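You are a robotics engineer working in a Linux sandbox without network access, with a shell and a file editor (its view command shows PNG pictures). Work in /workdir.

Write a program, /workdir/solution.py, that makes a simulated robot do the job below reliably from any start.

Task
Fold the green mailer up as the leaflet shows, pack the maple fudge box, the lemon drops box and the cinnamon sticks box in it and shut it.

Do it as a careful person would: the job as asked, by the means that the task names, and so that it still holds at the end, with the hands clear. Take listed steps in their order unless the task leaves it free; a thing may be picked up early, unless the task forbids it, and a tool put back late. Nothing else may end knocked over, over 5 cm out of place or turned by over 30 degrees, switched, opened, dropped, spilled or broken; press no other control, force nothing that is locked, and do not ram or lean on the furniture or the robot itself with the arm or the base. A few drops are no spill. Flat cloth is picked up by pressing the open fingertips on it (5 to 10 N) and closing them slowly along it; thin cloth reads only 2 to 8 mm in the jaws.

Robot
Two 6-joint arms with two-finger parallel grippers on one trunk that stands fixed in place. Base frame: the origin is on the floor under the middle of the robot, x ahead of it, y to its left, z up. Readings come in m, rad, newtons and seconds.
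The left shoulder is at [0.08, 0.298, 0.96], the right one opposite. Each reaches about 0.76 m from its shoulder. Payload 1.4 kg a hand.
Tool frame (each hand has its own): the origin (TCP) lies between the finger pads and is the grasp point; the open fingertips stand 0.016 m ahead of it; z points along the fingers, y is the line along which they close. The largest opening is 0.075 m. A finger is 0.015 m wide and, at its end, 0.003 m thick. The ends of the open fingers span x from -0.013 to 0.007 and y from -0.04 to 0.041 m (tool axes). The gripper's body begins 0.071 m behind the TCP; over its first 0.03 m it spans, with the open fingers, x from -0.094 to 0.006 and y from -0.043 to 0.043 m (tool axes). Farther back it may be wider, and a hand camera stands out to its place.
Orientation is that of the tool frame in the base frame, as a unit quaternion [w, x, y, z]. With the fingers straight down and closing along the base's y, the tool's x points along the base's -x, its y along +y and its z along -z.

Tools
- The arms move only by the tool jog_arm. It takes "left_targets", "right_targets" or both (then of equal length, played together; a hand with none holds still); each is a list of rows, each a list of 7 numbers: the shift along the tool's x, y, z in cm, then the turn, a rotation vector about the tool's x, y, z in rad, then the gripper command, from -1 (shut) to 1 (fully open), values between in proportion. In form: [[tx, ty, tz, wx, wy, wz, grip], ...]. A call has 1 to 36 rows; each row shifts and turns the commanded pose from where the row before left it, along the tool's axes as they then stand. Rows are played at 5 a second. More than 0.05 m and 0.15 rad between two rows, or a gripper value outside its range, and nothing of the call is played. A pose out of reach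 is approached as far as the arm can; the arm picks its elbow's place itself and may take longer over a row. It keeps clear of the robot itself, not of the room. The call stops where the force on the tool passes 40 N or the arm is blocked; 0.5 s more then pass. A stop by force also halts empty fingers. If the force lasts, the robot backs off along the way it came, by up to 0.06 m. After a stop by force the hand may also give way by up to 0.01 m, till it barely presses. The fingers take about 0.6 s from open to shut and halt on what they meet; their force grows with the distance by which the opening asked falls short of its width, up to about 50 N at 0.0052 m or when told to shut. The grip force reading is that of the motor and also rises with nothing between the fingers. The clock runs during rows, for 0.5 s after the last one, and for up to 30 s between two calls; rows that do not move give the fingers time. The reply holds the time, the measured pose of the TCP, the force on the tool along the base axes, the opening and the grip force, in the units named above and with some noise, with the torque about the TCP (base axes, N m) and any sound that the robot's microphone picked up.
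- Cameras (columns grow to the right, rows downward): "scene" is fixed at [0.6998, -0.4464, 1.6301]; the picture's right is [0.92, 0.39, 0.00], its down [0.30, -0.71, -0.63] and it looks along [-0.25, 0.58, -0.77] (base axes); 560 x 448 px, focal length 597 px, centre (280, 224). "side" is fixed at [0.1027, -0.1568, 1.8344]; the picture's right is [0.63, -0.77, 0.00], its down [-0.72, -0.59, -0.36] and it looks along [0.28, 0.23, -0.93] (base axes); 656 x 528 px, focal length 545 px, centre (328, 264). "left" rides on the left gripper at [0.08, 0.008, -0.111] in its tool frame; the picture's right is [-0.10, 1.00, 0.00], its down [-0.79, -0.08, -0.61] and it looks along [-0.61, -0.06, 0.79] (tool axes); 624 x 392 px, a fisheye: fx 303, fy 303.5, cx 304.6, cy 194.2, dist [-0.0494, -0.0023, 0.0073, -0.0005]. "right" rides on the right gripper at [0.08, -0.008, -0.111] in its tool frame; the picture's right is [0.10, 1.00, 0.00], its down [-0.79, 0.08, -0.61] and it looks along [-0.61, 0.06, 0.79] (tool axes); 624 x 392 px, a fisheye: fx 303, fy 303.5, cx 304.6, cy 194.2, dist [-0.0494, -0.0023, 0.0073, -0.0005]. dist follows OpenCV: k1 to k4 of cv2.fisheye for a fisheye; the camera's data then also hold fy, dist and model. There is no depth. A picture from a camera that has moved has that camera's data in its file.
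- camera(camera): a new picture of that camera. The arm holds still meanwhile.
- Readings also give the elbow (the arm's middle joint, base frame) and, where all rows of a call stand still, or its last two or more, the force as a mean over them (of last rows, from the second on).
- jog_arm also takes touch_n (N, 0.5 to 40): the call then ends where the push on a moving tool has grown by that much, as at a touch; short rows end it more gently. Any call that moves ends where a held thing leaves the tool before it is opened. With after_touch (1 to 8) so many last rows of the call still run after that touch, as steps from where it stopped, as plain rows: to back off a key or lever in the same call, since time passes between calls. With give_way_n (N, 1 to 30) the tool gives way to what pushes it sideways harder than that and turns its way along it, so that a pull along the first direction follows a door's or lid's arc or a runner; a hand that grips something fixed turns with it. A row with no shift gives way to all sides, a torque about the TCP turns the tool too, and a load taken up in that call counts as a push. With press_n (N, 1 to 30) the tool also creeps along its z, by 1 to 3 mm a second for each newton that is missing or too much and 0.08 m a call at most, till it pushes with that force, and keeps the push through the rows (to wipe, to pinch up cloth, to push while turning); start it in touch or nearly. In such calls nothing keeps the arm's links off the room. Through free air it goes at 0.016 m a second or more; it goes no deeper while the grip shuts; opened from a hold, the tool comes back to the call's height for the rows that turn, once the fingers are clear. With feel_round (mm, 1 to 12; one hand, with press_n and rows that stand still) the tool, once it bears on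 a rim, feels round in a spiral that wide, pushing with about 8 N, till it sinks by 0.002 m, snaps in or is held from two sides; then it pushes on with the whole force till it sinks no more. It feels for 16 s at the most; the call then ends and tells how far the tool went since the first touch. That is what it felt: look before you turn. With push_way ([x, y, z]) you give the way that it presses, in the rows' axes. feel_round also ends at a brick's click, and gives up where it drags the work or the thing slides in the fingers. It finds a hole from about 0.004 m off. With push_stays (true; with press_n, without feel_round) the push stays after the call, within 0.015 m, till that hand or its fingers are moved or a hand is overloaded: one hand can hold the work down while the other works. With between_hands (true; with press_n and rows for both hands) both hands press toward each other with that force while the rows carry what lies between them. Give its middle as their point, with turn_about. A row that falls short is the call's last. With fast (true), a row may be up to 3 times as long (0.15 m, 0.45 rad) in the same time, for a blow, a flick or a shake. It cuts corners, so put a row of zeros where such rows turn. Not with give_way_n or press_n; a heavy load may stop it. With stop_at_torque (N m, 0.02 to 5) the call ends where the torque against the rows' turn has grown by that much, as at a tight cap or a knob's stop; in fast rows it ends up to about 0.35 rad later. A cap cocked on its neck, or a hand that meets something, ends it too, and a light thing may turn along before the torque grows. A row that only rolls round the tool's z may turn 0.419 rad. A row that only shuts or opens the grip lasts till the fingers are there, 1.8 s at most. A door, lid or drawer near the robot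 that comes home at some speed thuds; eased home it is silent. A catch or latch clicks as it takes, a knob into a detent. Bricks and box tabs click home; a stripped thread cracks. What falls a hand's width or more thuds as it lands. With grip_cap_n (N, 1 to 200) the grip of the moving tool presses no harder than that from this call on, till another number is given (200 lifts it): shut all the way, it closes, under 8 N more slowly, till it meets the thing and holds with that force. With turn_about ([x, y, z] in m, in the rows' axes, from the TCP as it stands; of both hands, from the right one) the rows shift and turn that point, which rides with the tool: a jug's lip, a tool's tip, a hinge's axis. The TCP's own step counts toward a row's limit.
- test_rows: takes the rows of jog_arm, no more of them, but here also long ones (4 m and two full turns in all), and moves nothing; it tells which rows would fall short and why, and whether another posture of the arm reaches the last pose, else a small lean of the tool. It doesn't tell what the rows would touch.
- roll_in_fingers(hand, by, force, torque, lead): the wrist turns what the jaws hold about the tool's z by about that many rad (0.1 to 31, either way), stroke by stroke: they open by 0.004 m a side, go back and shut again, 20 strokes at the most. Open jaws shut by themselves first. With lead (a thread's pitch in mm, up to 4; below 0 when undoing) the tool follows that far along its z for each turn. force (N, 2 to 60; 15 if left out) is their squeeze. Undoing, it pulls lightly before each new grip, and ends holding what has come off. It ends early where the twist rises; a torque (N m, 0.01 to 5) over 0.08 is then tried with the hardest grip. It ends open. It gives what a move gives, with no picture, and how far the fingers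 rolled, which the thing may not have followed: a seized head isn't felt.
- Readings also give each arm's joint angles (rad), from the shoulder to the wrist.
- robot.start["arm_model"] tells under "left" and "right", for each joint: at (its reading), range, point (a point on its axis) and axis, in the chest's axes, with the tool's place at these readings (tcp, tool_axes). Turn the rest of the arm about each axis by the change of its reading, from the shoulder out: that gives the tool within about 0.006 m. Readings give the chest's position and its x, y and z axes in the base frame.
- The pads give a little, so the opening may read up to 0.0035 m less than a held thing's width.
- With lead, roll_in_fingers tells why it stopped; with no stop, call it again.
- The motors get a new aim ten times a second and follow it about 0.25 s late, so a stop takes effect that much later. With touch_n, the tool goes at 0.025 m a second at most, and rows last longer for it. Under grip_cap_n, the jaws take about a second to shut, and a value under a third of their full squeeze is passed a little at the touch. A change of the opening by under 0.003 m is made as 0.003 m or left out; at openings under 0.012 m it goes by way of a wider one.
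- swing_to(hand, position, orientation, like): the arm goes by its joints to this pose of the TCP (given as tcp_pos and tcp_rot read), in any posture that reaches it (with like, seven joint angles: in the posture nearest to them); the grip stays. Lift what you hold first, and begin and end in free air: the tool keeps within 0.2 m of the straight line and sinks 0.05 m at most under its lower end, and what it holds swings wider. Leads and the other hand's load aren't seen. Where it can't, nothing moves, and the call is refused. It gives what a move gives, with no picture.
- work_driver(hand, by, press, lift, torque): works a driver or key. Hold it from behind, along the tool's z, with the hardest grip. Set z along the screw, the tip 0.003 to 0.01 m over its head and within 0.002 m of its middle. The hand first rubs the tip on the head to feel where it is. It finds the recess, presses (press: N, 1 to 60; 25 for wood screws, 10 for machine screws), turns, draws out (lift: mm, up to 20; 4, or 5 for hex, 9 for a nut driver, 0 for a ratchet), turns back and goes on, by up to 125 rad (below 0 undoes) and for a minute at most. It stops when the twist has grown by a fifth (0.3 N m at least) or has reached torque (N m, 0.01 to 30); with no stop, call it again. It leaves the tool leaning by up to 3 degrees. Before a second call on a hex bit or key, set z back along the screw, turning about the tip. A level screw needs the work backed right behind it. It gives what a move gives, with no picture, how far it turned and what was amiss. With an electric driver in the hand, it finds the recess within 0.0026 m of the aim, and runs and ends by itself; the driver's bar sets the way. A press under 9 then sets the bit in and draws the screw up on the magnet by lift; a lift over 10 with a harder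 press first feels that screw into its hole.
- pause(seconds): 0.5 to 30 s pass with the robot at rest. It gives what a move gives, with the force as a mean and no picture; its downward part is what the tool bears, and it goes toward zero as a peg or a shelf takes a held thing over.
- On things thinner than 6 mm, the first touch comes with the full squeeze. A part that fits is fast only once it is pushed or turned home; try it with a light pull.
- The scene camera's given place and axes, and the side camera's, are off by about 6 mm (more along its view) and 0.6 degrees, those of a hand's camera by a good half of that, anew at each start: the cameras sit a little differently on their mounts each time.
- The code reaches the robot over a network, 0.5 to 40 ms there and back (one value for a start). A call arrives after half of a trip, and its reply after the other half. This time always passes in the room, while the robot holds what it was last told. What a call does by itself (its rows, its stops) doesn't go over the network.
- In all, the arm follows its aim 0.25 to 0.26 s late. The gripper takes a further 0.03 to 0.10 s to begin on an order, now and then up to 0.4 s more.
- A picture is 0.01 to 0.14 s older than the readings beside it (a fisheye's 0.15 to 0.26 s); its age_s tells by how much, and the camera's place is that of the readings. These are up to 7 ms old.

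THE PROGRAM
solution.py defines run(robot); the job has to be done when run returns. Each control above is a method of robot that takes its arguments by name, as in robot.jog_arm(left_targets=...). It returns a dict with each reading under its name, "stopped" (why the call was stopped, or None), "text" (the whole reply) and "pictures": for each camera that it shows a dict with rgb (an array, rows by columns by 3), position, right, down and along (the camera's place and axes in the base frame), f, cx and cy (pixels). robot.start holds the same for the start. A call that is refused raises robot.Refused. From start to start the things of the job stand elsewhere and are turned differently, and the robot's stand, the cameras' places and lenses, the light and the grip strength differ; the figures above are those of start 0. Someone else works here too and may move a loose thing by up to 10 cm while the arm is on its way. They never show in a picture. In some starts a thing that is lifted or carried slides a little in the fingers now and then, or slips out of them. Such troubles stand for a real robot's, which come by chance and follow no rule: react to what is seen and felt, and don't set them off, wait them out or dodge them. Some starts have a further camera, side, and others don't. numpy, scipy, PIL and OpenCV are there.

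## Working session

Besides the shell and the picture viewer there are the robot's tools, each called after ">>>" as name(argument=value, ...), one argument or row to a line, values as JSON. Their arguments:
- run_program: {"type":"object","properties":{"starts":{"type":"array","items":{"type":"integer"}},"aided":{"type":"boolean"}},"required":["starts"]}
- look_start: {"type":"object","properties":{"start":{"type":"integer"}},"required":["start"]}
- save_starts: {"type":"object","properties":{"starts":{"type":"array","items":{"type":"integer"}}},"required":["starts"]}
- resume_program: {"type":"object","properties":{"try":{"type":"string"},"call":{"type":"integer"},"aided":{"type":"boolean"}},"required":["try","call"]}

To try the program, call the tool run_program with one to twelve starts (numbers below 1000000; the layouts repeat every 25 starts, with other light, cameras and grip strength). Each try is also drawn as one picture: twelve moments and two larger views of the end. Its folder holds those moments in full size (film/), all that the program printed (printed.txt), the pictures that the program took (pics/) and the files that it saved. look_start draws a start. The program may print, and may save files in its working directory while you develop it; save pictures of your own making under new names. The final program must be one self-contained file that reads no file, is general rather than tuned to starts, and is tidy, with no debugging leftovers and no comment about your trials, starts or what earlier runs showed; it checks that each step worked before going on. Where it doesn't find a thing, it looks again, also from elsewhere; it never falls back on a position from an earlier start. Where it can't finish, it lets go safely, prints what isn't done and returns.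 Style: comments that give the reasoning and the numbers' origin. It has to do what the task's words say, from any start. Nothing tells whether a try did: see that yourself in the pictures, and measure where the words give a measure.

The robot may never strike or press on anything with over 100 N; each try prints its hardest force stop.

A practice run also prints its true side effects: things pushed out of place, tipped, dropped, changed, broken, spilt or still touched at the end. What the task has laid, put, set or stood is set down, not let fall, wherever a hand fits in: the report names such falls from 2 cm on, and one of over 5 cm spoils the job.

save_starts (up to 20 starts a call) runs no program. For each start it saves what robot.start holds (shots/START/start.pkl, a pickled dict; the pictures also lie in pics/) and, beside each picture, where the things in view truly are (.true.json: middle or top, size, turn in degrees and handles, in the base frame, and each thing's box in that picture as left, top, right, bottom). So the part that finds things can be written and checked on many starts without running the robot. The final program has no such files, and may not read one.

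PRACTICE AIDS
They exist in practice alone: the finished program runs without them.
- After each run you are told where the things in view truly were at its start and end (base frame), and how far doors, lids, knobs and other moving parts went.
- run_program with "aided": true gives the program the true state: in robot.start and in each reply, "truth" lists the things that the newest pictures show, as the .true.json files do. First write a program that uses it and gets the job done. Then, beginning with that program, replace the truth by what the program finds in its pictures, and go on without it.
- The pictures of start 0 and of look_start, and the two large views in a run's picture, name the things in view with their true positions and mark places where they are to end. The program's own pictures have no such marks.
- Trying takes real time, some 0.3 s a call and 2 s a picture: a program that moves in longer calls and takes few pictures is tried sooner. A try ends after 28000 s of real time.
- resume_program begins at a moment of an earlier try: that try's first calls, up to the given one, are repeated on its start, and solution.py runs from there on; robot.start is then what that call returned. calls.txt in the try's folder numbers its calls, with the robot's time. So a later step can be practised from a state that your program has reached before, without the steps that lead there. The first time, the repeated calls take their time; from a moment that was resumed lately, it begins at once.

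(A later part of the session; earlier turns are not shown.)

```bash
cd /workdir; cat src/dbg.py src/e17.py src/e19.py src/e20.py src/e21.py mk.sh lib.py feas.py sheet.py
```

```text
import pickle
np.set_printoptions(precision=3, suppress=True, linewidth=200, formatter={'float':lambda v:f'{v:.4g}' if abs(v)>1e-4 else '0'})
LOG=[]; PREV={}
class Spy:
    def __init__(s,robot): s.robot=robot; s.start=robot.start; s.Refused=robot.Refused; s.last=robot.start; s.truth={}; s.note(robot.start); s.n=0
    def note(s,r):
        for t in r.get('truth') or []: s.truth[t['name']]=t
    def __getattr__(s,k):
        f=getattr(s.robot,k)
        def g(**kw):
            r=f(**kw); s.note(r); s.n+=1
            if 'left_tcp_pos' in r: s.last={a:b for a,b in r.items() if a not in('pictures','truth','text')}
            LOG.append(dict(call=k,n=s.n,kw=kw if k=='camera' else None,r=s.last,truth=dict(s.truth),fresh=[t['name'] for t in r.get('truth') or []],pic=r['pictures'][kw['camera']] if k=='camera' else None,text=r.get('text','')[-300:] if k!='camera' else ''))
            return r
        return g
    def ang(s): return {k[13:]:t['now'] for k,t in s.truth.items() if 'now' in t and abs(t['now'])>0.3}
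    def frame(s):
        m=s.truth['green mailer']; return np.array([*m['centre'][:2],0.75]),turn([0,0,m['yaw']*DEG])
def savelog(): pickle.dump(LOG,open('log.pkl','wb'))
def tname(n):
    s={'L':'left ','R':'right '}.get(n[-1],''); n=n[:-2] if s else n
    return 'green mailer '+s+{'front':'front wall','back':'back wall','tuck':'tuck flap','wing':'lid wing','outer':'outer wall','top':'wall top','inner':'inner wall'}.get(n,n)
def true_mailer(tr,fresh=None):
    m=tr['green mailer']; st=np.zeros(6+len(CREASES)); st[:2]=m['centre'][:2]; st[5]=m['yaw']*DEG
    for n in CREASES:
        if tname(n) in tr: st[INDEX[n]]=tr[tname(n)]['now']*DEG
    if fresh:
        ax=turn(st[5]*Z); get=lambda n,k:np.array(tr[tname(n)][k]); has=lambda n:tname(n) in fresh
        def el(n,sg):
            a=ax.T@get(n,'axis')*(-SIDES[n[-1]]); a=a*sg; return np.arctan2(a[2],a[1]*sg)
        for wall,sg in(('back',1),('front',-1)):
            for sd in 'LR':
                if not has(wall) and has(f'{wall} ear {sd}'): st[INDEX[wall]]=el(f'{wall} ear {sd}',sg)
        if not(has('back') or has('back ear L') or has('back ear R')) and has('lid'):
            a=ax.T@(get('lid','pivot')-[*st[:2],TABLE+.0015]); st[INDEX['back']]=np.arctan2(a[2],a[1]-.0566)
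        for sd in 'LR':
            if not has('lid') and has('wing '+sd): st[INDEX['lid']]=(el('wing '+sd,1)+1)%(2*np.pi)-1-st[INDEX['back']]
        for n in ('front','back','lid'):
            if not has(n): tr[tname(n)]={**tr.get(tname(n),{}),'now':round(st[INDEX[n]]/DEG,1)}
        M=Mailer(st); A=[];B=[]
        for n in CREASES:
            if tname(n) in fresh:
                P=PANELS[n]; R,t=M.frames[n]; v=t+R@(P.crease+P.axis*dot(P.middle-P.crease,P.axis))
                if n[:-2] in('outer','top','inner') or n in('front','back','lid','tuck'): A.append(v[:2]-st[:2]); B.append(np.array(tr[tname(n)]['pivot'][:2])-st[:2])
        if A:
            A=np.array(A);B=np.array(B); st[5]+=np.sum(A[:,0]*B[:,1]-A[:,1]*B[:,0])/(np.sum(A*A)+0.004)
    return Mailer(st)
def tm(robot): return true_mailer(robot.truth,LOG[-1]['fresh'] if LOG else [t['name'] for t in robot.start.get('truth') or []])
def angs(robot):
    t=tm(robot); fr=LOG[-1]['fresh'] if LOG else []; ab=lambda n:n.replace('front ear ','fe').replace('back ear ','be').replace(' ','')
    ch=[n for n in CREASES if abs(t.angle(n)-PREV.get(n,0))>1.5]; PREV.update({n:t.angle(n) for n in ch})
    return ' '.join(f"{ab(n)}{'=' if tname(n) in fr else '~'}{t.angle(n):.0f}" for n in ch)+(f" TILT{robot.truth['green mailer']['tilt']}" if robot.truth['green mailer']['tilt']>1 else '')
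def cmp(w,tag=''):
    t=tm(w.robot); m=w.mailer; fr=LOG[-1]['fresh']
    print(tag,'n',w.robot.n,'pose err',((m.state[:2]-t.state[:2])*1000).round(1),round((m.yaw-t.yaw)/DEG,1),{n:(round(t.angle(n),1),round(m.angle(n),1)) for n in CREASES if tname(n) in fr and abs(m.angle(n)-t.angle(n))>1.5})
def sync(w,pose=True):
    t=tm(w.robot)
    w.eyes.expect({n:t.angle(n) for n in CREASES},0.5)
    if pose:
        for k,s in ((0,0.0007),(1,0.0007),(5,0.003)): w.eyes.reset(k,t.state[k],s)
def loc(w,p): m=w.mailer; return (m.axes.T@(p-m.origin)*1000).round(1)
def calib(w):
    sync(w); aid_room(w)
    for h in HANDS: w.park(h)
    w.look('scene','side')
    for h in HANDS:
        m=w.mailer
        w.view_from(h,m.at(0,60,0),[0.2,0.23],lambda s:0.015*(1+s[:,2]),aim=-0.1)
        v=w.views([h]); ok=w.eyes.fit_fingers(v[0]); st,sp,e,f=w.eyes.fit(v); w.eyes.accept(st,sp); print(h,ok,e.sum(),f.sum(),w.eyes.left)
        for x,y in ((-110,-60),(110,-60)):
            w.view_from(h,m.at(x,y,0),[0.2,0.25]); e,f=w.look(h); print(h,e.sum(),f.sum(),w.eyes.left,w.arms[h].error*1000)
        w.park(h)
    cmp(w)
def _note(w,tag,stroke,step):
    A=w.arms[stroke.hand]; ax=turn(stroke.place[2]*Z); t=tm(w.robot); m=w.mailer
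    print(f'{w.robot.n} {tag}: off',(-ax.T@w.miss(stroke,step)*1000).round(0),*(['rot',ro.round(0)] if np.abs(ro:=ax.T@turn_of(A.pose()[1]@stroke.pose(step)[1].T)/DEG).max()>2.5 else []),*(['w',round(A.width*1000,1)] if A.width>0.0005 else []),'F',(ax.T@A.load).round(0),*(['Ft',ft.round(0)] if np.abs(ft:=ax.T@np.linalg.solve(jacobian(stroke.hand,A.q_read).T,A.trim*STIFFNESS)[:3]).max()>2.5 else []),angs(w.robot),*(['moved',mv.round(0)] if np.abs(mv:=np.r_[loc(w,t.origin)[:2],(t.yaw-m.yaw)/DEG]).max()>1.5 else []),w.reply.get('sound') or w.reply.get('sounds') or '')
Worker.note=_note
def aid_room(w):
    l=w.robot.truth['lemon drops box']; o=np.array([*l['centre'][:2],TABLE]); R=turn(l['yaw']*DEG*Z); r=w.room
    r.blocks['board']=(o,R,np.array([-.078,-.133,0]),np.array([.078,.133,.034]))
    r.blocks['leaflet']=(o+R@[0,.28,0],R@turn(-28*DEG*X),np.array([-.66,0,0]),np.array([.02,.1,.34]))
    r.edge=(o+R@[0,-.19,0],R@Y)
def pick(w,jobs,holds=None,hands=HANDS):
    s,a,b=best_pair(w.room,jobs,holds,w.mailer.place,hands)
    print('pick',round(s*1000,1),[len(j.options) for j in jobs],*[(x.hand,x.R[:,2].round(2),x.R[:,0].round(2),(x.steps[1].point*1000).round(0)[:2]) for x in (a,b) if x])
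    if a is None: raise Failed('no stroke')
    return a,b
def trace(w,S,steps,pace=0.008,tag='s',**k):
    for i,s in enumerate(steps):
        w.follow(S,[s],pace,**k); w.note(f'{tag}{i}',S,s)
def snap(w,*c):
    for n in c or ('scene',): w.picture(n)
def ckpt(w,name,**extra):
    d=dict(arms={h:dict(a.__dict__) for h,a in w.arms.items()},eyes={k:v for k,v in w.eyes.__dict__.items() if k!='arms'},room=dict(w.room.__dict__),truth=w.robot.truth,n=w.robot.n,extra=extra,
           w={k:v for k,v in w.__dict__.items() if k not in('robot','arms','eyes','room','reply','seen')})
    pickle.dump(d,open(f'ck_{name}.pkl','wb')); print('CKPT',name,'call',w.robot.n)
CK=None
def restore(w):
    import base64
    d=pickle.loads(base64.b64decode(CK))
    w.cameras=CAMERAS
    for h,a in w.arms.items(): a.__dict__.update(d['arms'][h])
    w.eyes.__dict__.update(d['eyes']); w.room.__dict__.update(d['room']); w.__dict__.update(d['w']); w.robot.truth={**d['truth'],**w.robot.truth}; w.robot.n=d['n']
    return d['extra']
def run(robot):
    robot=Spy(robot); w=Worker(robot)
    try: main(w)
    except Failed as e: print('FAILED',e)
    finally: savelog()
def ratchet(self, stroke, press=14):
    above, flat, *rolled, away = stroke.steps
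    arm=self.arms[stroke.hand]
    hinge = unit(turn_of(rolled[-1].swing)); top = np.linalg.norm(turn_of(rolled[-1].swing))/DEG
    def at(a,opening,force=press,torque=0,**k): return flat.but(opening=opening,swing=turn(a*DEG*hinge),force=-force*Z,torque=torque*hinge,**k)
    self.take(stroke)
    wide = at(0,FULL_OPEN,0)
    self.settle(stroke, wide.but(point=flat.point + 0.008 * Z))
    self.look(stroke.hand); stroke.place=self.mailer.place; self.note('hover',stroke,wide)
    self.settle(stroke, wide.but(point=flat.point + 0.008 * Z))
    self.follow(stroke, [wide.but(point=flat.point - 0.003 * Z)], 0.003)
    self.note('touch', stroke, wide); self.look(stroke.hand); stroke.place=self.mailer.place
    self.note('touch', stroke, wide)
    stroke.shift = -self.miss(stroke, wide)
    self.follow(stroke, [at(0,FULL_OPEN,18,-0.35)], least=4)
    self.follow(stroke, [at(0,FULL_OPEN,18,-0.35,shut=True)], least=7, grip_cap_n=9)
    for k in range(6):
        width=arm.width
        self.note('shut', stroke, at(0,width))
        if width<0.008: break
        stroke.shift = -self.miss(stroke, at(0,width))
        arc=[at(a,width,np.interp(a,[8,28],[18 if k==0 else 12,10]),0.1,shut=True) for a in (np.r_[np.arange(2,16,2),np.linspace(16,top,9)] if k==0 else np.linspace(5,top,10))]
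        self.follow(stroke,arc); self.wait(3)
        self.note('rolled',stroke,arc[-1].but(opening=arm.width)); snap(self,stroke.hand)
        if arm.width<width-0.03 and k==0: raise Failed('slipped')
        width=arm.width; rel=np.degrees(np.arccos(min(1,width/0.069))); back=kept(rel+top)-rel
        self.follow(stroke,[at(a,width,10,shut=True) for a in np.linspace(top,back,6)])
        self.note('back',stroke,at(back,arm.width))
        wide=min(FULL_OPEN,width+0.008)
        self.follow(stroke,[at(back,wide,10)],least=3); self.follow(stroke,[at(0,wide,10,0.1)],least=3)
        self.note('open',stroke,at(0,wide))
        while True:
            goal=max(0,arm.width-0.012)
            self.follow(stroke,[at(0,o,12,0.1) for o in np.linspace(arm.width,goal,3)[1:]]+[at(0,goal,12,0.1)])
            print('    close',round(goal*1000),round(arm.width*1000,1),self.reply[stroke.hand+'_grip_force'],angs(self.robot))
            if arm.width>goal+0.004 or goal==0: break
    return at
def main(w):
    calib(w); ckpt(w,'cal')
    m=w.mailer.placed()
    S,_=pick(w,pinch_jobs(m,'front',[(-45,-57),(45,-57)],('front','floor','table')))
    at=ratchet(w,S); snap(w,'scene',S.hand); sync(w); ckpt(w,'ratchet',S=(S.hand,S.R,S.tip,S.shift,S.place))
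BT=('back ear L','back ear R','wing L','wing R','outer L','outer R','table','back')
def main(w):
    ex=restore(w); self=w
    job=pinch_jobs(Mailer(np.zeros(6+len(CREASES))),'front',[(-45,-57)],('front','floor','table'))[0]
    stroke=Stroke(job,'left',0,0.01,None); stroke.hand,stroke.R,stroke.tip,stroke.shift,_=ex['S']; stroke.place=w.mailer.place
    above, flat, *rolled, away = stroke.steps
    arm=self.arms[stroke.hand]
    hinge = unit(turn_of(rolled[-1].swing))
    def at(a,opening=CARD,force=8,torque=0,**k): return flat.but(point=flat.point+0.002*Y,opening=opening,shut=True,swing=turn(a*DEG*hinge),force=-force*Z,torque=torque*hinge,**k)
    stroke.shift=-self.miss(stroke,at(0)); w.note('start',stroke,at(0))
    for a in (15,30,45,55,62):
        self.follow(stroke,[at(a)],least=2,grip_cap_n=9); w.note(f'roll{a}',stroke,at(a))
    snap(w); w.wait(4); w.note('peak',stroke,at(62))
    self.follow(stroke,[at(a) for a in (45,30,15,2)]); w.note('up',stroke,at(2))
    self.follow(stroke,[at(2,force=0)],least=5,grip_cap_n=30); w.note('firm',stroke,at(2))
    sync(w); stroke.place=w.mailer.place; stroke.shift=-self.miss(stroke,at(2))+0.002*Z
    path=[]
    for place in np.linspace(stroke.place,[0.341,0.186,-89*DEG],14):
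        stroke.place=place; path+=self.path(stroke,[at(2,force=0)],1)[-1:]
    self.play({stroke.hand:path+path[-1:]}); w.note('carried',stroke,at(2)); print(tm(w.robot).place,stroke.place,stroke.shift)
    sync(w); stroke.place=w.mailer.place; stroke.shift=0*Z
    o=at(2,0.03,0).but(shut=False); stroke.shift=-self.miss(stroke,at(2))-0.012*w.mailer.axes[:,1]*-1
    self.follow(stroke,[o],least=3,grip_cap_n=200); self.follow(stroke,[o.but(back=0.085)],0.02); w.note('off',stroke,o); sync(w); snap(w); ckpt(w,'front')
    m=w.mailer.placed()
    S,_=pick(w,pinch_jobs(m,'back',[(-108,55),(108,55)],BT))
    w.pinch(S); sync(w); snap(w); ckpt(w,'pinched'); m=w.mailer.placed()
    S,H=pick(w,back_jobs(m,146),press_jobs(m,[(-200,0),(200,0),(-140,0),(140,0)]))
    w.park(H.hand); w.park(S.hand); w.hold(H); w.swing_back(S); sync(w); w.let_go(H); ckpt(w,'back'); snap(w,'scene','side')
def main(w):
    restore(w); sync(w)
    for side in 'RL':
        H=None
        for wall in ('back','front'):
            n=f'{wall} ear {side}'; m=w.mailer.placed(); s=-SIDES[side]
            S,H2=pick(w,ear_jobs(m,n,140),press_jobs(m,[(s*200,0),(s*140,0)]),[H and other(H.hand)] if H else HANDS)
            if H is None:
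                H=H2; w.park(S.hand); w.hold(H)
            w.take(S)
            for i,st in enumerate(S.steps[1:-1]):
                w.track(S,[st],0.008); w.note(f'{n} {i}',S,st)
            w.track(S,[st]); w.note('again',S,st); snap(w)
            w.wait(3); w.arms[S.hand].trim=np.zeros(6)
            w.follow(S,[S.steps[-3],S.steps[-4],S.steps[-1]]); w.note('out',S,S.steps[-1]); sync(w)
        w.let_go(H); ckpt(w,'ears'+side)
    snap(w,'scene','side')
def main(w):
    restore(w); sync(w); m=w.mailer.placed()
    S,H=pick(w,front_jobs(m,162),press_jobs(m,[(-200,0),(200,0),(-140,0),(140,0)]))
    w.park(H.hand); w.park(S.hand); w.hold(H); w.take(S); w.settle(S,S.steps[1],0.002); w.note('at',S,S.steps[1])
    for i,s in enumerate(S.steps[2:-3]):
        w.track(S,[s],most=1.5); w.note(f's{i}',S,s)
    for i in range(3): w.track(S,[s],most=1.5); w.note(f's{i}',S,s)
    snap(w)
    w.wait(4); w.arms[S.hand].trim=np.zeros(6)
    for s in S.steps[-3:]: w.follow(S,[s]); w.note('b',S,s)
    sync(w); w.let_go(H); ckpt(w,'front')
# usage: mk.sh exp.py [run ckptname]
cd /workdir; cat src/[a-w]_*.py src/dbg.py $1 > solution.py
if [ -n "$2" ]; then echo "CK='$(base64 -w0 runs/$(printf %03d $2)_*/ck_$3.pkl)'" >> solution.py; fi
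python -c "import ast;ast.parse(open('solution.py').read())"
import glob as _g
for _f in sorted(_g.glob('/workdir/src/[a-w]_*.py'))+['/workdir/src/dbg.py']: exec(compile(open(_f).read(),_f,'exec'))
from tt import truth,start
from sheet import load,sheet
def overlay(view,M,k=2):
    im=cv2.resize(view.data['rgb'],None,fx=k,fy=k,interpolation=cv2.INTER_CUBIC); e=Edges(view,M)
    for u,f in zip(e.pixels,e.free): cv2.circle(im,(int((u[0]+.5)*k),int((u[1]+.5)*k)),1,(255,0,255) if f else (255,255,0),-1)
    return im
_JI=Job.__init__
def _ji(self,steps,options,tips,*a,**k):
    self.all=(options,np.broadcast_to(tips,(len(options),3))); _JI(self,steps,options,tips,*a,**k)
Job.__init__=_ji
def why(job,n=3):
    O,T=job.all; S=np.array([hand_room(*s.pose(O,T),s.opening,s.mailer,s.touch) for s in job.steps]); print('best per step',(S.max(1)*1000).round(0))
    for k in np.argsort(-S.min(0))[:n]:
        print(' z',O[k][:,2].round(2),'x',O[k][:,0].round(2),(S[:,k]*1000).round(0))
        s=job.steps[S[:,k].argmin()]; p,R=s.pose(O[k],T[k]); c=p+HAND_BALLS[:,:3]@R.T; f=finger_points(p,R,s.opening)
        out={}
        for nme in PANELS:
            a=(s.mailer.gap(c,[nme])-HAND_BALLS[:,3]); b=min(s.mailer.gap(f,[nme]).min(),finger_gap((s.mailer.rims([nme])-p)@R,s.opening).min())
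            if a.min()<0.008: out[nme+' ball%d'%a.argmin()]=round(a.min()*1000)
            if b<0.004: out[nme]=round(b*1000)
        print('   ',out,'table',round((f[:,2].min()-TABLE)*1000),round(((c[:,2]-HAND_BALLS[:,3]).min()-TABLE)*1000))
from lib import *
import sys,time
def room_of(t):
    l=t['lemon drops box']; o=np.array([*l['centre'][:2],TABLE]); R=turn(l['yaw']*DEG*Z); r=Room()
    r.blocks['board']=(o,R,np.array([-.078,-.133,0]),np.array([.078,.133,.034]))
    r.blocks['leaflet']=(o+R@[0,.28,0],R@turn(-28*DEG*X),np.array([-.66,0,0]),np.array([.02,.1,.34]))
    r.edge=(o+R@[0,-.19,0],R@Y); return r
FLAT=Mailer(np.zeros(6+len(CREASES)))
def grid(i,m=FLAT):
    t=truth(i); r=room_of(t); c=t['green mailer']; p0=np.array([*c['centre'][:2],c['yaw']*DEG])
    P=np.array([p0+[x,y,a*DEG] for x in np.arange(-.18,.19,.03) for y in np.arange(-.18,.19,.03) for a in range(-75,76,15)])
    return r,p0,P[(r.fits(m,P)>0)|(np.abs(P-p0).sum(1)<1e-6)]
def cost(P,p0): return np.hypot(*(P-p0)[:,:2].T)+0.15*np.abs((P-p0)[:,2])
def sc(r,jobs,P,hands=HANDS): return np.max([j.rank(r,h,P).max(1,initial=-1) for j in jobs for h in hands],0)
import pickle,sys,numpy as np,cv2,glob
def load(n): return pickle.load(open(glob.glob(f'runs/{int(n):03d}_*/log.pkl')[0],'rb'))
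def sheet(ims,cols,out,w=624,h=392):
    ims=[cv2.resize(i,(w,h),interpolation=cv2.INTER_AREA) if i.shape[:2]!=(h,w) else i for i in ims]
    ims+=[np.zeros_like(ims[0])]*(-len(ims)%cols)
    cv2.imwrite(out,np.vstack([np.hstack(ims[r:r+cols]) for r in range(0,len(ims),cols)])[...,::-1])
if __name__=='__main__':
    L=[l for l in load(sys.argv[1]) if l['pic'] is not None]; print([(k,l['kw']['camera']) for k,l in enumerate(L)])
    idx=list(map(int,sys.argv[2:])) or range(len(L))
    sheet([cv2.putText(L[i]['pic']['rgb'].copy(),f"{i}:{L[i]['n']}",(4,20),0,0.6,(255,255,0),2) for i in idx],3 if len(idx)>4 else 2,'v/s.png')
```

View /workdir/start0/pics/000_scene.png

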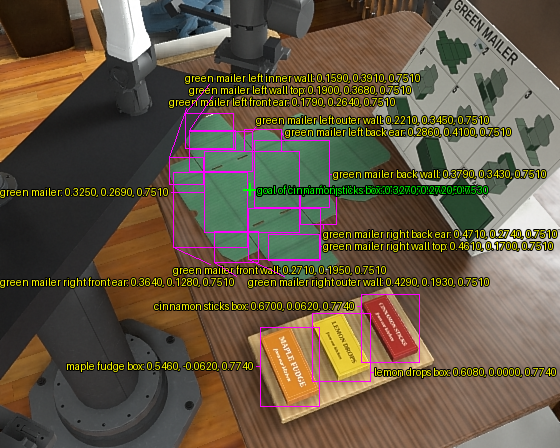

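```bash
cd /workdir; cat src/f_see.py; ls runs | tail -8; ls runs/035_start8/pics runs/033_start8/pics | head -40
```

```text
# ------------------------------------------------------------------ seeing
# One Kalman filter holds the mailer's state, each arm's joint errors (a lasting part,
# and a passing part that changes with the posture) and each camera's seat on its mount.
CAMERAS = ('left', 'right', 'scene', 'side')
MAILER = slice(0, 6 + len(CREASES))
LASTING = {hand: slice(MAILER.stop + 12 * k, MAILER.stop + 12 * k + 6) for k, hand in enumerate(HANDS)}
PASSING = {hand: slice(s.stop, s.stop + 6) for hand, s in LASTING.items()}
MOUNT = {name: slice(MAILER.stop + 24 + 6 * k, MAILER.stop + 30 + 6 * k) for k, name in enumerate(CAMERAS)}
PASSING_SIZE = np.array([4, 6, 8, 9, 6, 8]) / 1000
LENS = np.array([0.0805, 0.008, -0.111])
# The fingers' outline as their own camera sees it (mm; y from the pad's face).
FINGER_OUTLINE = np.array([[6, 11.0, -19], [6, 7.9, -10], [5.5, 2.5, 16], [5.5, 0, 16], [-5, 0, 16], [-22.3, 0, -4], [-28, 0, -12]]) / 1000
SUBTREE = {name: [name] for name in PANELS}
for _name in CREASES[::-1]:
    SUBTREE[PANELS[_name].parent] += SUBTREE[_name]


class View:
    """A picture, and the camera's pose as the filter corrects it."""

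    def __init__(self, name, picture, arms):
        self.name, self.data = name, picture
        self.rgb = gaussian_filter(picture['rgb'].astype(np.float32), (0.7, 0.7, 0))
        r, g, b = np.moveaxis(self.rgb, -1, 0)
        self.light = (r + g + b) / 3
        self.excess = g - (r + b) / 2
        self.green = (g - r) / (self.light + 15)    # card about 0.5, grey 0, wood below 0
        self.read = arms[name].seat if name in HANDS else camera_pose(picture)
        self.arms = {hand: (arm.q_read - arm.slack(), arm.width) for hand, arm in arms.items()}

    def place(self, state):
        self.joints = {hand: q + state[LASTING[hand]] + state[PASSING[hand]] for hand, (q, _) in self.arms.items()}
        p, R = self.read
        if self.name in HANDS:
            self.tool = forward(self.name, self.joints[self.name])
            p, R = self.tool[0] + self.tool[1] @ p, self.tool[1] @ R
        mount = state[MOUNT[self.name]]
        self.eye, self.axes = p + R @ mount[:3], R @ turn(mount[3:])

    def project(self, points):
        d = self.data
        x, y, z = np.moveaxis((points - self.eye) @ self.axes, -1, 0)
        if 'dist' not in d:
            z = np.maximum(z, 1e-3)
            return np.stack([d['cx'] + d['f'] * x / z, d['cy'] + d['f'] * y / z], -1)
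        r = np.maximum(np.hypot(x, y), 1e-9)
        a = np.minimum(np.arctan2(r, z), 1.5)
        s = a * np.polyval([*d['dist'][::-1], 1], a * a) / r
        return np.stack([d['cx'] + d['f'] * x * s, d['cy'] + d['fy'] * y * s], -1)

    def rays(self, pixels):
        d = self.data
        u = (pixels - [d['cx'], d['cy']]) / [d['f'], d.get('fy', d['f'])]
        r = np.maximum(np.linalg.norm(u, axis=-1, keepdims=True), 1e-9)
        a = np.arctan(r)
        if 'dist' in d:
            for _ in range(6):
                a = r / np.polyval([*d['dist'][::-1], 1], a * a)
        return np.concatenate([u / r * np.sin(a), np.cos(a)], -1) @ self.axes.T

    def sample(self, image, pixels):
        return map_coordinates(image, [pixels[..., 1], pixels[..., 0]], order=1, mode='nearest')

    def shows(self, points, pad=0.006):
        """Which points are in the picture and not behind the robot."""
        pixels = self.project(points)
        rows, columns = self.light.shape
        far = np.linalg.norm(points - self.eye, axis=-1)
        rays = (points - self.eye) / far[..., None]
        seen = np.all((pixels > 4) & (pixels < [columns - 5, rows - 5]), -1) & (rays @ self.axes[:, 2] > 0.5)
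        for hand, q in self.joints.items():
            opening = self.arms[hand][1]
            if hand == self.name:
                p, R = self.tool[:2]
                mask = np.zeros((rows, columns), np.uint8)
                plate = np.array([[x, y, z] for x in (0.008, -0.094) for y in (-0.062, 0.062) for z in (-0.056, -0.097)])
                for part in (*np.split(finger_points(p, R, opening), 2), p + plate @ R.T):
                    cv2.fillConvexPoly(mask, cv2.convexHull(self.project(part).astype(np.int32)), 1)
                mask[mask[:, columns // 2].argmax() if opening > 0.03 else rows * 5 // 6:] = 1
                seen &= self.sample(cv2.dilate(mask, np.ones((13, 13), np.uint8)), pixels) == 0
            else:
                centres, radii = arm_bulk(hand, q, opening)
                along = np.clip(rays @ (centres - self.eye).T, 0, far[..., None])
                seen &= np.all(np.linalg.norm(self.eye + along[..., None] * rays[..., None, :] - centres, axis=-1) > radii + pad, -1)
        for low, high in TRUNK:
            a, b = (np.array(low) - self.eye) / rays, (np.array(high) + pad - self.eye) / rays
            enter, leave = np.minimum(a, b).max(-1), np.maximum(a, b).min(-1)
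            seen &= ~((enter < leave) & (enter < far) & (leave > 0))
        return seen

    def hits(self, mailer, pixels):
        """The nearest panel along each pixel's ray (-1 for none), and how far off it is."""
        rays = self.rays(pixels)
        which, far = np.full(rays.shape[:-1], -1), np.full(rays.shape[:-1], 9.0)
        for k, (name, panel) in enumerate(PANELS.items()):
            R, t = mailer.frames[name]
            eye, way = (self.eye - t) @ R, rays @ R
            for z in (-CARD / 2, CARD / 2):
                s = (z - eye[2]) / (way[..., 2] + 1e-12)
                hit = (s > 0) & (s < far) & (panel.outside(eye + s[..., None] * way) < 1e-4)
                which[hit], far[hit] = k, s[hit]
        return which, far

    def camera_motion(self, points):
        """How points seem to move, for each entry of the filter that moves this camera."""
        moves = np.zeros((len(points), MOUNT['side'].stop, 3))
        moves[:, MOUNT[self.name]] = -np.concatenate([self.axes.T + 0 * points[:, None], np.cross(self.axes.T, (points - self.eye)[:, None])], 1)
        if self.name in HANDS:
            moves[:, LASTING[self.name]] = moves[:, PASSING[self.name]] = -np.cross(self.tool[3], points[:, None] - self.tool[2])
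        return moves

    def slope(self, points, normals):
        """Pixels along each normal for a metre along each base axis."""
        return dot((self.project(points[:, None] + 1e-4 * np.eye(3)) - self.project(points)[:, None]) / 1e-4, normals[:, None])

    def normals(self, points, along, outward):
        pixels = self.project(points)
        t = unit(self.project(points + 1e-4 * along) - pixels + 1e-12)
        n = np.c_[t[:, 1], -t[:, 0]]
        return pixels, n * np.sign(dot(self.project(points + 1e-4 * outward) - pixels, n) + 1e-15)[:, None]


def rim_samples():
    rows = []
    for k, panel in enumerate(PANELS.values()):
        for j, (a, e, n) in enumerate(zip(panel.corners, panel.edges, panel.normals)):
            count = int(np.linalg.norm(e) / 0.005)
            rows += [[k, 10 * k + j, *(a + e * (i + 0.5) / count), *unit(e), *n] for i in range(count) if count > 1]
    rows = np.array(rows)
    notch = (np.abs(rows[:, 2]) < 0.014) & (rows[:, 3] < -0.12)
    tabs = (np.abs(rows[:, 2]) > 0.24) & (np.abs(np.abs(rows[:, 3]) - 0.03) < 0.014)
    return rows[~notch & ~tabs]


RIM = rim_samples()


class Edges:
    """The mailer's edges that a view should show, each with its line of search."""

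    def __init__(self, view, mailer):
        panel = RIM[:, 0].astype(int)
        R, t = (np.array([mailer.frames[name][k] for name in PANELS])[panel] for k in (0, 1))
        points, along, outward = (np.einsum('nij,nj->ni', R, RIM[:, k:k + 3]) for k in (2, 5, 8))
        points += t
        pixels, normals = view.normals(points, along, outward)
        # of the card's two faces, the one that lies farther out in the picture makes the outline
        thick = R[:, :, 2] * CARD / 2
        points += thick * np.sign(dot(view.project(points + thick) - pixels, normals))[:, None]
        pixels = view.project(points)
        far = np.linalg.norm(points - view.eye, axis=1)
        (inside, near), (outside, beyond) = (view.hits(mailer, pixels + d * normals) for d in (-1.5, 2.5))
        free = (outside < 0) & (view.hits(mailer, pixels + 6 * normals)[0] < 0)
        keep = view.shows(points) & (inside >= 0) & (near > far - 0.012) & free
        self.points, self.pixels, self.normals, self.far = points[keep], pixels[keep], normals[keep], far[keep]
        self.panel, self.edge, self.free = panel[keep], RIM[keep, 1].astype(int), free[keep]
        moves = view.camera_motion(self.points)
        moves[:, :3], moves[:, 3:6] = np.eye(3), np.cross(np.eye(3), (self.points - mailer.frames['floor'][1])[:, None])
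        names = np.array(list(PANELS))[self.panel]
        for name in CREASES:
            R, t = mailer.frames[name]
            moved = np.isin(names, SUBTREE[name])
            moves[moved, INDEX[name]] = np.cross(mailer.hinge(name), self.points[moved] - t - R @ PANELS[name].crease)
        self.slopes = np.einsum('nij,nj->ni', moves, view.slope(self.points, self.normals))


def find_steps(view, image, pixels, normals, reach):
    """Along each normal, the likeliest step from card to something else: its offset, and whether there is one."""
    s = np.arange(-reach.max(initial=0) // 1 - 3, reach.max(initial=0) + 3.6, 0.5)
    line = pixels[:, None] + normals[:, None] * s[:, None]
    green, excess = view.sample(image, line), view.sample(view.excess, line)
    rows, columns = view.light.shape
    inside = np.all((line > 1) & (line < [columns - 2, rows - 2]), -1)
    mid, before, after = s[4:-4], green[:, :-8], green[:, 8:]
    drop = np.clip(before, -0.3, 0.35) - np.clip(after, -0.3, 0.35)
    fall = excess[:, 3:-5] - excess[:, 5:-3]
    peak = (fall >= np.roll(fall, 1, 1)) & (fall >= np.roll(fall, -1, 1)) & inside[:, :-8] & inside[:, 8:]
    score = drop * peak * (before > 0.12) * (after < 0.55 * before) * (np.abs(mid) <= reach[:, None]) * (drop > 0.15)
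    k = np.clip((score * np.exp(-(mid / reach[:, None]) ** 2)).argmax(1), 1, len(mid) - 2)
    n = np.arange(len(k))
    a, b, c = fall[n, k - 1], fall[n, k], fall[n, k + 1]
    return mid[k] + np.clip(0.25 * (c - a) / np.maximum(2 * b - a - c, 1e-6), -0.5, 0.5), score[n, k] > 0


class Tracker:
    def __init__(self, arms):
        self.arms = arms
        size = np.zeros(MOUNT['side'].stop)
        size[MAILER] = [0.02, 0.02, 0.0003, 0.001, 0.001, 0.1] + [0.002] * len(CREASES)
        for name in CAMERAS:    # the task's figures for the mounts; for the joints, its 2 to 6 degrees
            size[MOUNT[name]] = np.array([0.006, 0.006, 0.009, 0.0105, 0.0105, 0.0105]) * (0.6 if name in HANDS else 1)
        for hand in HANDS:
            size[LASTING[hand]], size[PASSING[hand]] = [0.02, 0.03, 0.04, 0.04, 0.04, 0.04], PASSING_SIZE
        self.state, self.spread = np.zeros(len(size)), np.diag(size ** 2)
        self.posture = {hand: arms[hand].q_read for hand in HANDS}

    @property
    def mailer(self):
        return Mailer(self.state[MAILER])

    def sigma(self, name):
        return np.sqrt(self.spread[INDEX[name], INDEX[name]]) / DEG

    def reset(self, index, value, size):
        self.state[index] = value
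        self.spread[index] = self.spread[:, index] = 0
        self.spread[index, index] = size ** 2

    def expect(self, angles, size):
        for name, angle in angles.items():
            self.reset(INDEX[name], angle * DEG, size * DEG)

    def loosen(self, shift, angle):
        """The mailer may have slid by so many metres and turned by so many degrees."""
        for k, size in ((0, shift), (1, shift), (5, angle * DEG)):
            self.spread[k, k] += size ** 2

    def follow_arms(self):
        for hand, arm in self.arms.items():
            moved = np.abs(arm.q_read - self.posture[hand])
            keep = np.exp(-np.minimum(moved, 0.02) * 10 - moved.sum() / 2)
            s = PASSING[hand]
            self.state[s] *= keep
            self.spread[s] *= keep[:, None]
            self.spread[:, s] *= keep
            self.spread[s, s] += np.diag((1 - keep ** 2) * PASSING_SIZE ** 2)
            self.posture[hand], arm.error = arm.q_read, self.state[LASTING[hand]] + self.state[s]

    def solve(self, state, slopes, offsets, sigmas, groups, scale):
        """One robust Gauss-Newton step. Samples along one edge share their errors, so they count as three."""
        share = np.minimum(1, 3 / np.bincount(groups)[groups]) / sigmas ** 2
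        wanted = offsets + slopes @ (state - self.state)
        prior, left = np.linalg.inv(self.spread), offsets
        for k in range(6):
            weight = share / (1 + (left / np.maximum(scale / 1.5 ** k, sigmas)) ** 2) ** 2
            spread = np.linalg.inv(prior + slopes.T * weight @ slopes)
            change = spread @ (slopes.T @ (weight * wanted))
            left = wanted - slopes @ change
        return self.state + change, spread, left

    def fit(self, views, state=None, rounds=7):
        """Fits the model's edges to the pictures. Gives state, spread and, by panel, the edge samples expected and found."""
        state, spread = self.state if state is None else state, self.spread
        for k in range(rounds):
            parts = []
            for n, view in enumerate(views):
                view.place(state)
                e = Edges(view, Mailer(state[MAILER]))
                pixel = view.data['f'] / e.far / 1000    # pixels to a millimetre
                doubt = np.sqrt(np.maximum(dot(e.slopes @ (spread + self.spread / 4 ** k), e.slopes), 0))
                reach = np.clip(2.5 * doubt + 2 + pixel, 3, 40)
                offsets, found = find_steps(view, view.green, e.pixels, e.normals, reach)
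                parts.append((e.slopes, offsets, np.hypot(0.4, 0.45 * pixel), e.edge + 200 * n, reach, found, e.panel))
            slopes, offsets, sigmas, groups, reach, found, panel = map(np.concatenate, zip(*parts))
            good = found.copy()
            if found.any():
                state, spread, left = self.solve(state, slopes[found], offsets[found], sigmas[found], groups[found], reach[found])
                good[found] = np.abs(left) < 3 * sigmas[found]
                self.left = np.median(np.abs(left))
        return state, spread, np.bincount(panel, minlength=len(PANELS)), np.bincount(panel[good], minlength=len(PANELS))

    def accept(self, state, spread):
        self.state, self.spread = state, (spread + spread.T) / 2
        self.follow_arms()

    def fit_fingers(self, view):
        """Finds a hand camera's seat from its own open fingertips, seen against the card."""
        state, opening = self.state, view.arms[view.name][1]
        # the dark fingers mirror some green, so here the plain excess of green tells card from finger
        card = 0.35 * view.excess / max(10, np.percentile(view.excess[120:240, 180:440], 75))
        t = np.linspace(0.1, 0.9, 6)[:, None]
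        local = np.vstack([a + (b - a) * t for a, b in zip(FINGER_OUTLINE, FINGER_OUTLINE[1:])])
        along = np.repeat(np.diff(FINGER_OUTLINE, axis=0), len(t), 0)
        local, along, inward = (np.vstack([v * [1, s, 1] for s in (1, -1)]) for v in
                                (local + opening / 2 * Y, along, [0, 0.005, -0.02] - local))
        groups, shift = np.arange(len(local)) // len(t), np.zeros((len(local), 2))
        for k, reach in enumerate((4, 4, 3, 3)):
            view.place(state)
            p, R = view.tool[:2]
            points = p + local @ R.T
            pixels, normals = view.normals(points, along @ R.T, inward @ R.T)
            if k == 0:
                tries = np.stack(np.meshgrid(np.arange(-32, 33), np.arange(-26, 27)), -1).reshape(-1, 1, 2)
                fit = np.clip(view.sample(card, pixels + tries - 2 * normals) - view.sample(card, pixels + tries + 2 * normals), -0.3, 0.3)
                shift = np.vstack([np.broadcast_to(tries[half.sum(1).argmax()], (half.shape[1], 2)) for half in np.split(fit, 2, 1)])
            offsets, found = find_steps(view, card, pixels + shift, normals, np.full(len(local), float(reach)))
            offsets, shift = offsets + dot(shift, normals), 0 * shift
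            if min(half.mean() for half in np.split(found, 2)) < 0.5:
                return False
            slopes = np.einsum('nij,nj->ni', view.camera_motion(points), view.slope(points, normals))
            slopes[:, :MOUNT['left'].start] = 0
            state, spread, left = self.solve(state, slopes[found], offsets[found], np.full(found.sum(), 0.9), groups[found], np.full(found.sum(), 60.0 if k == 0 else 4.0))
        self.finger_left = np.array([np.mean(left[groups[found] == g]) if np.any(groups[found] == g) else np.nan for g in range(12)])
        if np.median(np.abs(left)) > 1:
            return False
        self.accept(state, spread)
        return True
028_start8
029_start8
030_start8
031_start8
032_start8
033_start8
034_start8
035_start8
runs/033_start8/pics:
167_right.json
167_right.png
185_scene.json
185_scene.png
191_right.json
191_right.png
207_scene.json
207_scene.png
218_left.json
218_left.png
235_scene.json
235_scene.png
241_left.json
241_left.png
259_scene.json
259_scene.png
263_scene.json
263_scene.png
264_side.json
264_side.png

runs/035_start8/pics:
102_scene.json
102_scene.png
111_right.json
111_right.png
136_scene.json
136_scene.png
```

```bash
cd /workdir; python -c "
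import cv2,numpy as np
a=cv2.imread('runs/033_start8/pics/185_scene.png');b=cv2.imread('runs/033_start8/pics/207_scene.png')
cv2.imwrite('v/s.png',np.hstack([cv2.resize(x[40:340,60:400],None,fx=2,fy=2,interpolation=cv2.INTER_CUBIC) for x in (a,b)]))"; cat runs/033_start8/printed.txt | head -60
```

```text
pick 8.1 [133, 128] ('right', array([-0.33, 0.69, -0.64]), array([-0.82, -0.55, -0.17]), array([127, 77])) ('left', array([0, 0, -1]), array([0.26, -0.97, 0]), array([-200, 0]))
138 back ear R 0: off [-2.3 -2 1.2] rot [0 1 0] w 0.0 F [2 -6 3] trim [ 3  0 13 -9 -2 -7] front~73 back=78 lid~-6 wingR=-4 moved [0 1 0] 
140 back ear R 1: off [1.1 -2.9 -4.1] rot [-1 0 0] w 0.0 F [-2 6 -4] trim [  3  -3  11 -28  -2 -19] front~73 back~78 lid~-7 beR=8 wingR=-4 moved [0 1 0] 
142 back ear R 2: off [-0.1 4 -0.5] rot [1 0 0] w 0.0 F [0 6 -4] trim [  9  -5  12 -19   1 -19] front~73 back~83 lid~-6 beR=26 wingR=-4 moved [0 1 0] 
144 back ear R 3: off [0 -0.7 0.1] rot [0 0 0] w 0.0 F [-1 5 -5] trim [ 10  -3   6 -17  -1 -19] front~73 back~83 lid~-6 beR=53 wingR=-4 moved [0 1 0] 
146 back ear R 4: off [0.6 -0.7 0.4] rot [0 0 0] w 0.0 F [-1 4 -4] trim [  8  -1   0 -14  -6 -19] front~73 back~81 lid~-7 beR=74 wingR=-4 moved [0 1 0] 
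148 back ear R 5: off [-0.8 -0.7 2.7] rot [0 1 -1] w 0.0 F [5 -2 3] trim [  6   5  -9  -8 -11 -15] front~73 back=76 lid~-7 beR=98 wingR=-4 moved [0 1 0] 
150 back ear R 6: off [1.5 -1.4 -2.1] rot [0 0 0] w 0.0 F [6 -3 3] trim [  3   9 -14  -6 -18 -15] front~73 back=71 lid~-6 beR=123 wingR=-4 moved [0 1 0] 
151 again: off [4.1 1.5 -1.9] rot [0 0 -2] w 0.0 F [4 -1 -1] trim [  3   9 -14 -12 -11  -8] front~73 back=71 lid~-6 beR=123 wingR=-4 moved [0 1 0] 
154 out: off [-3.3 -2.5 0.3] rot [0 0 2] w 0.0 F [-3 3 -5] trim [0 0 0 0 0 0] front~73 back~71 lid~-6 beR=70 wingR=-4 moved [0 1 0] 
pick 7.7 [584, 547] ('right', array([-0.75, 0.17, -0.64]), array([0.49, -0.52, -0.7]), array([127, -79])) ('left', array([0, 0, -1]), array([0.26, -0.97, 0]), array([-200, 0]))
160 front ear R 0: off [10.2 0 -1.4] rot [-1 -1 -1] w 0.0 F [14 -4 10] trim [ 15  13 -17 -14  -9   0] front=73 back~71 lid~-6 feR=4 beR=70 wingR~-4 moved [0 0 0] 
161 front ear R 1: off [4.4 3.5 -5.8] rot [0 -1 -1] w 0.0 F [1 4 -2] trim [ 18   6 -11 -23  -1   0] front=72 back~71 lid~-6 beR=70 wingR~-4 moved [0 0 0] 
163 front ear R 2: off [-1.2 0.9 0.1] rot [0 0 0] w 0.0 F [5 -4 3] trim [ 13   4 -10 -34  20   0] front=73 back~71 lid~-6 feR=31 beR=70 wingR~-4 moved [0 0 0] 
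165 front ear R 3: off [-3.6 -2.5 1.5] rot [0 1 1] w 0.0 F [5 -5 2] trim [  8   5 -13  -8  18   0] front=72 back~71 lid~-6 feR=60 beR=70 wingR~-4 moved [0 0 0] 
167 front ear R 4: off [1.5 -2.2 -0.5] rot [-1 0 0] w 0.0 F [5 -4 3] trim [  6   4 -12 -26   1   0] front=72 back~71 lid~-6 feR=83 beR=70 wingR~-4 moved [0 0 0] 
169 front ear R 5: off [1.7 0.4 -0.5] rot [0 -1 0] w 0.0 F [6 -2 2] trim [  8   7 -11 -33   4   0] front=70 back~71 lid~-6 feR=110 beR=70 wingR~-4 moved [0 0 0] 
171 front ear R 6: off [-4.8 4.3 5.5] rot [2 1 0] w 0.0 F [6 -2 3] trim [  5  11 -10  -9  11   0] front=66 back=71 lid~-6 feR=134 beR=70 wingR~-4 moved [0 0 0] 
172 again: off [-5.5 4.9 5.5] rot [2 1 0] w 0.0 F [5 -3 3] trim [  2  13 -10   8  18   0] front=66 back=71 lid~-6 feR=134 beR=70 wingR~-4 moved [0 0 0] 
175 out: off [4.2 -0.4 -3.7] rot [-1 -1 -1] w 0.0 F [-2 1 -5] trim [0 0 0 0 0 0] front~66 back~71 lid~-7 feR=77 beR=70 wingR=-4 moved [0 0 0] 
CKPT earsR call 176
pick 5.9 [190, 162] ('left', array([0.79, 0.35, -0.5]), array([0.51, -0.83, 0.22]), array([-127, 80])) ('right', array([-0.64, 0, -0.77]), array([0.77, 0, -0.64]), array([140, 0]))
186 back ear L 0: off [6.1 -4.3 0.8] rot [-2 -1 0] w 0.0 F [-2 -1 4] trim [  2   4   5 -29   1   1] front~66 back=41 lid~-8 beL=-6 feR=77 beR=70 wingR~-4 moved [-1 0 0] 
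187 back ear L 1: off [-0.7 -0.8 -4.2] rot [0 0 1] w 0.0 F [1 -1 -2] trim [  0  -1   0 -17   1  -8] front~66 back~45 lid~-7 beL=-5 feR=77 beR=70 wingR~-4 moved [-1 0 0] 
189 back ear L 2: off [1.2 3.2 0.6] rot [1 0 0] w 0.0 F [-3 4 -4] trim [ 3 -6 12 -6  5 -9] front~66 back~55 lid~-7 feR=77 beR=70 wingR~-4 moved [-1 0 0] 
191 back ear L 3: off [0.4 -0.4 -0.3] rot [0 0 0] w 0.0 F [-4 2 -3] trim [ 5 -9 13 -8  7 -5] front~66 back~55 lid~-7 feR=77 beR=70 wingR~-4 moved [-1 0 0] 
193 back ear L 4: off [-1.9 -1.8 -2.4] rot [0 1 0] w 0.0 F [-4 3 -3] trim [ 2 -6  7 -6 -2  0] front~66 back=55 lid~-7 feR=77 beR=70 wingR~-4 moved [-1 0 0] 
195 back ear L 5: off [1.2 -0.4 0.8] rot [0 0 0] w 0.0 F [-3 3 -3] trim [  3  -4   8 -16  -2   4] front~66 back=55 lid~-7 feR=77 beR=70 wingR~-4 moved [-1 0 0] 
197 back ear L 6: off [1.4 1.2 2] rot [1 0 0] w 0.0 F [-1 0 2] trim [  1   0   8 -13   7   9] front~66 back=55 lid~-7 feR=77 beR=70 wingR~-4 moved [-1 0 0] 
198 again: off [-0.4 0.7 -0.8] rot [0 0 1] w 0.0 F [2 -3 3] trim [ 1  3  4 -5  5  4] front=66 back=55 lid~-7 feR=77 beR=70 wingR~-4 moved [-1 0 0] 
201 out: off [-1.1 2.8 0.5] rot [0 0 0] w 0.0 F [4 -2 1] trim [0 0 0 0 0 0] front~66 back~55 lid~-7 feR=77 beR=70 wingR~-4 moved [-1 0 0] 
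pick 8.2 [854, 880] ('left', array([0.85, -0.16, -0.5]), array([-0.46, -0.69, -0.56]), array([-127, -81])) ('right', array([-0.64, 0, -0.77]), array([0.77, 0, -0.64]), array([140, 0]))
207 front ear L 0: off [3.2 7.4 4.2] rot [1 -1 2] w 0.0 F [-2 2 4] trim [ 2 10 13 -3 20  5] front=50 back~55 lid~-7 feL=-11 feR=77 beR=70 wingR~-4 moved [-1 -1 0] 
209 front ear L 1: off [0.2 -7.5 2.1] rot [-2 0 0] w 0.0 F [-2 4 -2] trim [ -2   2  15 -22  27   5] front=26 back~55 lid~-7 feL=-7 feR=77 beR=70 wingR=-4 moved [-1 -2 1] 
212 front ear L 2: off [-1.6 -0.3 -1.4] rot [0 1 0] w 0.0 F [2 -4 2] trim [-1  7  6 -1 -4  1] front=49 back~55 lid~-7 feR=77 beR=70 wingR~-4 moved [-1 -2 1] 
214 front ear L 3: off [3 -3.3 1.5] rot [-1 -1 0] w 0.0 F [0 -3 0] trim [  3   0   6 -13  -4   1] front=49 back~55 lid~-7 feR=77 beR=70 wingR~-4 moved [-1 -2 1] 
216 front ear L 4: off [0.2 1.5 -2.2] rot [1 0 0] w 0.0 F [-4 5 -4] trim [ 4 -1  6 -9  0  5] front=49 back~55 lid~-7 feR=77 beR=70 wingR~-4 moved [-1 -2 1] 
218 front ear L 5: off [-0.9 0.3 -0.5] rot [0 0 0] w 0.0 F [-4 4 -2] trim [-1 -3  3 -9  0 10] front=49 back~55 lid~-7 feR=77 beR=70 wingR~-4 moved [-1 -2 1] 
220 front ear L 6: off [-0.5 1 -0.7] rot [0 0 0] w 0.0 F [-4 5 -2] trim [  1  -8  13 -18  -2  10] front=49 back=55 lid~-7 feR=77 beR=70 wingR~-4 moved [-1 -2 1] 
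221 again: off [-0.2 1.5 -1.3] rot [0 0 0] w 0.0 F [-5 4 -2] trim [  1 -10  14 -16  -2   6] front=49 back=55 lid~-7 feR=77 beR=70 wingR~-4 moved [-1 -2 1] 
224 out: off [-0.7 1.4 -1] rot [1 1 0] w 0.0 F [5 -5 2] trim [0 0 0 0 0 0] front~49 back~55 lid~-7 feR=77 beR=70 wingR~-4 moved [-1 -2 1] 
CKPT earsL call 225
```

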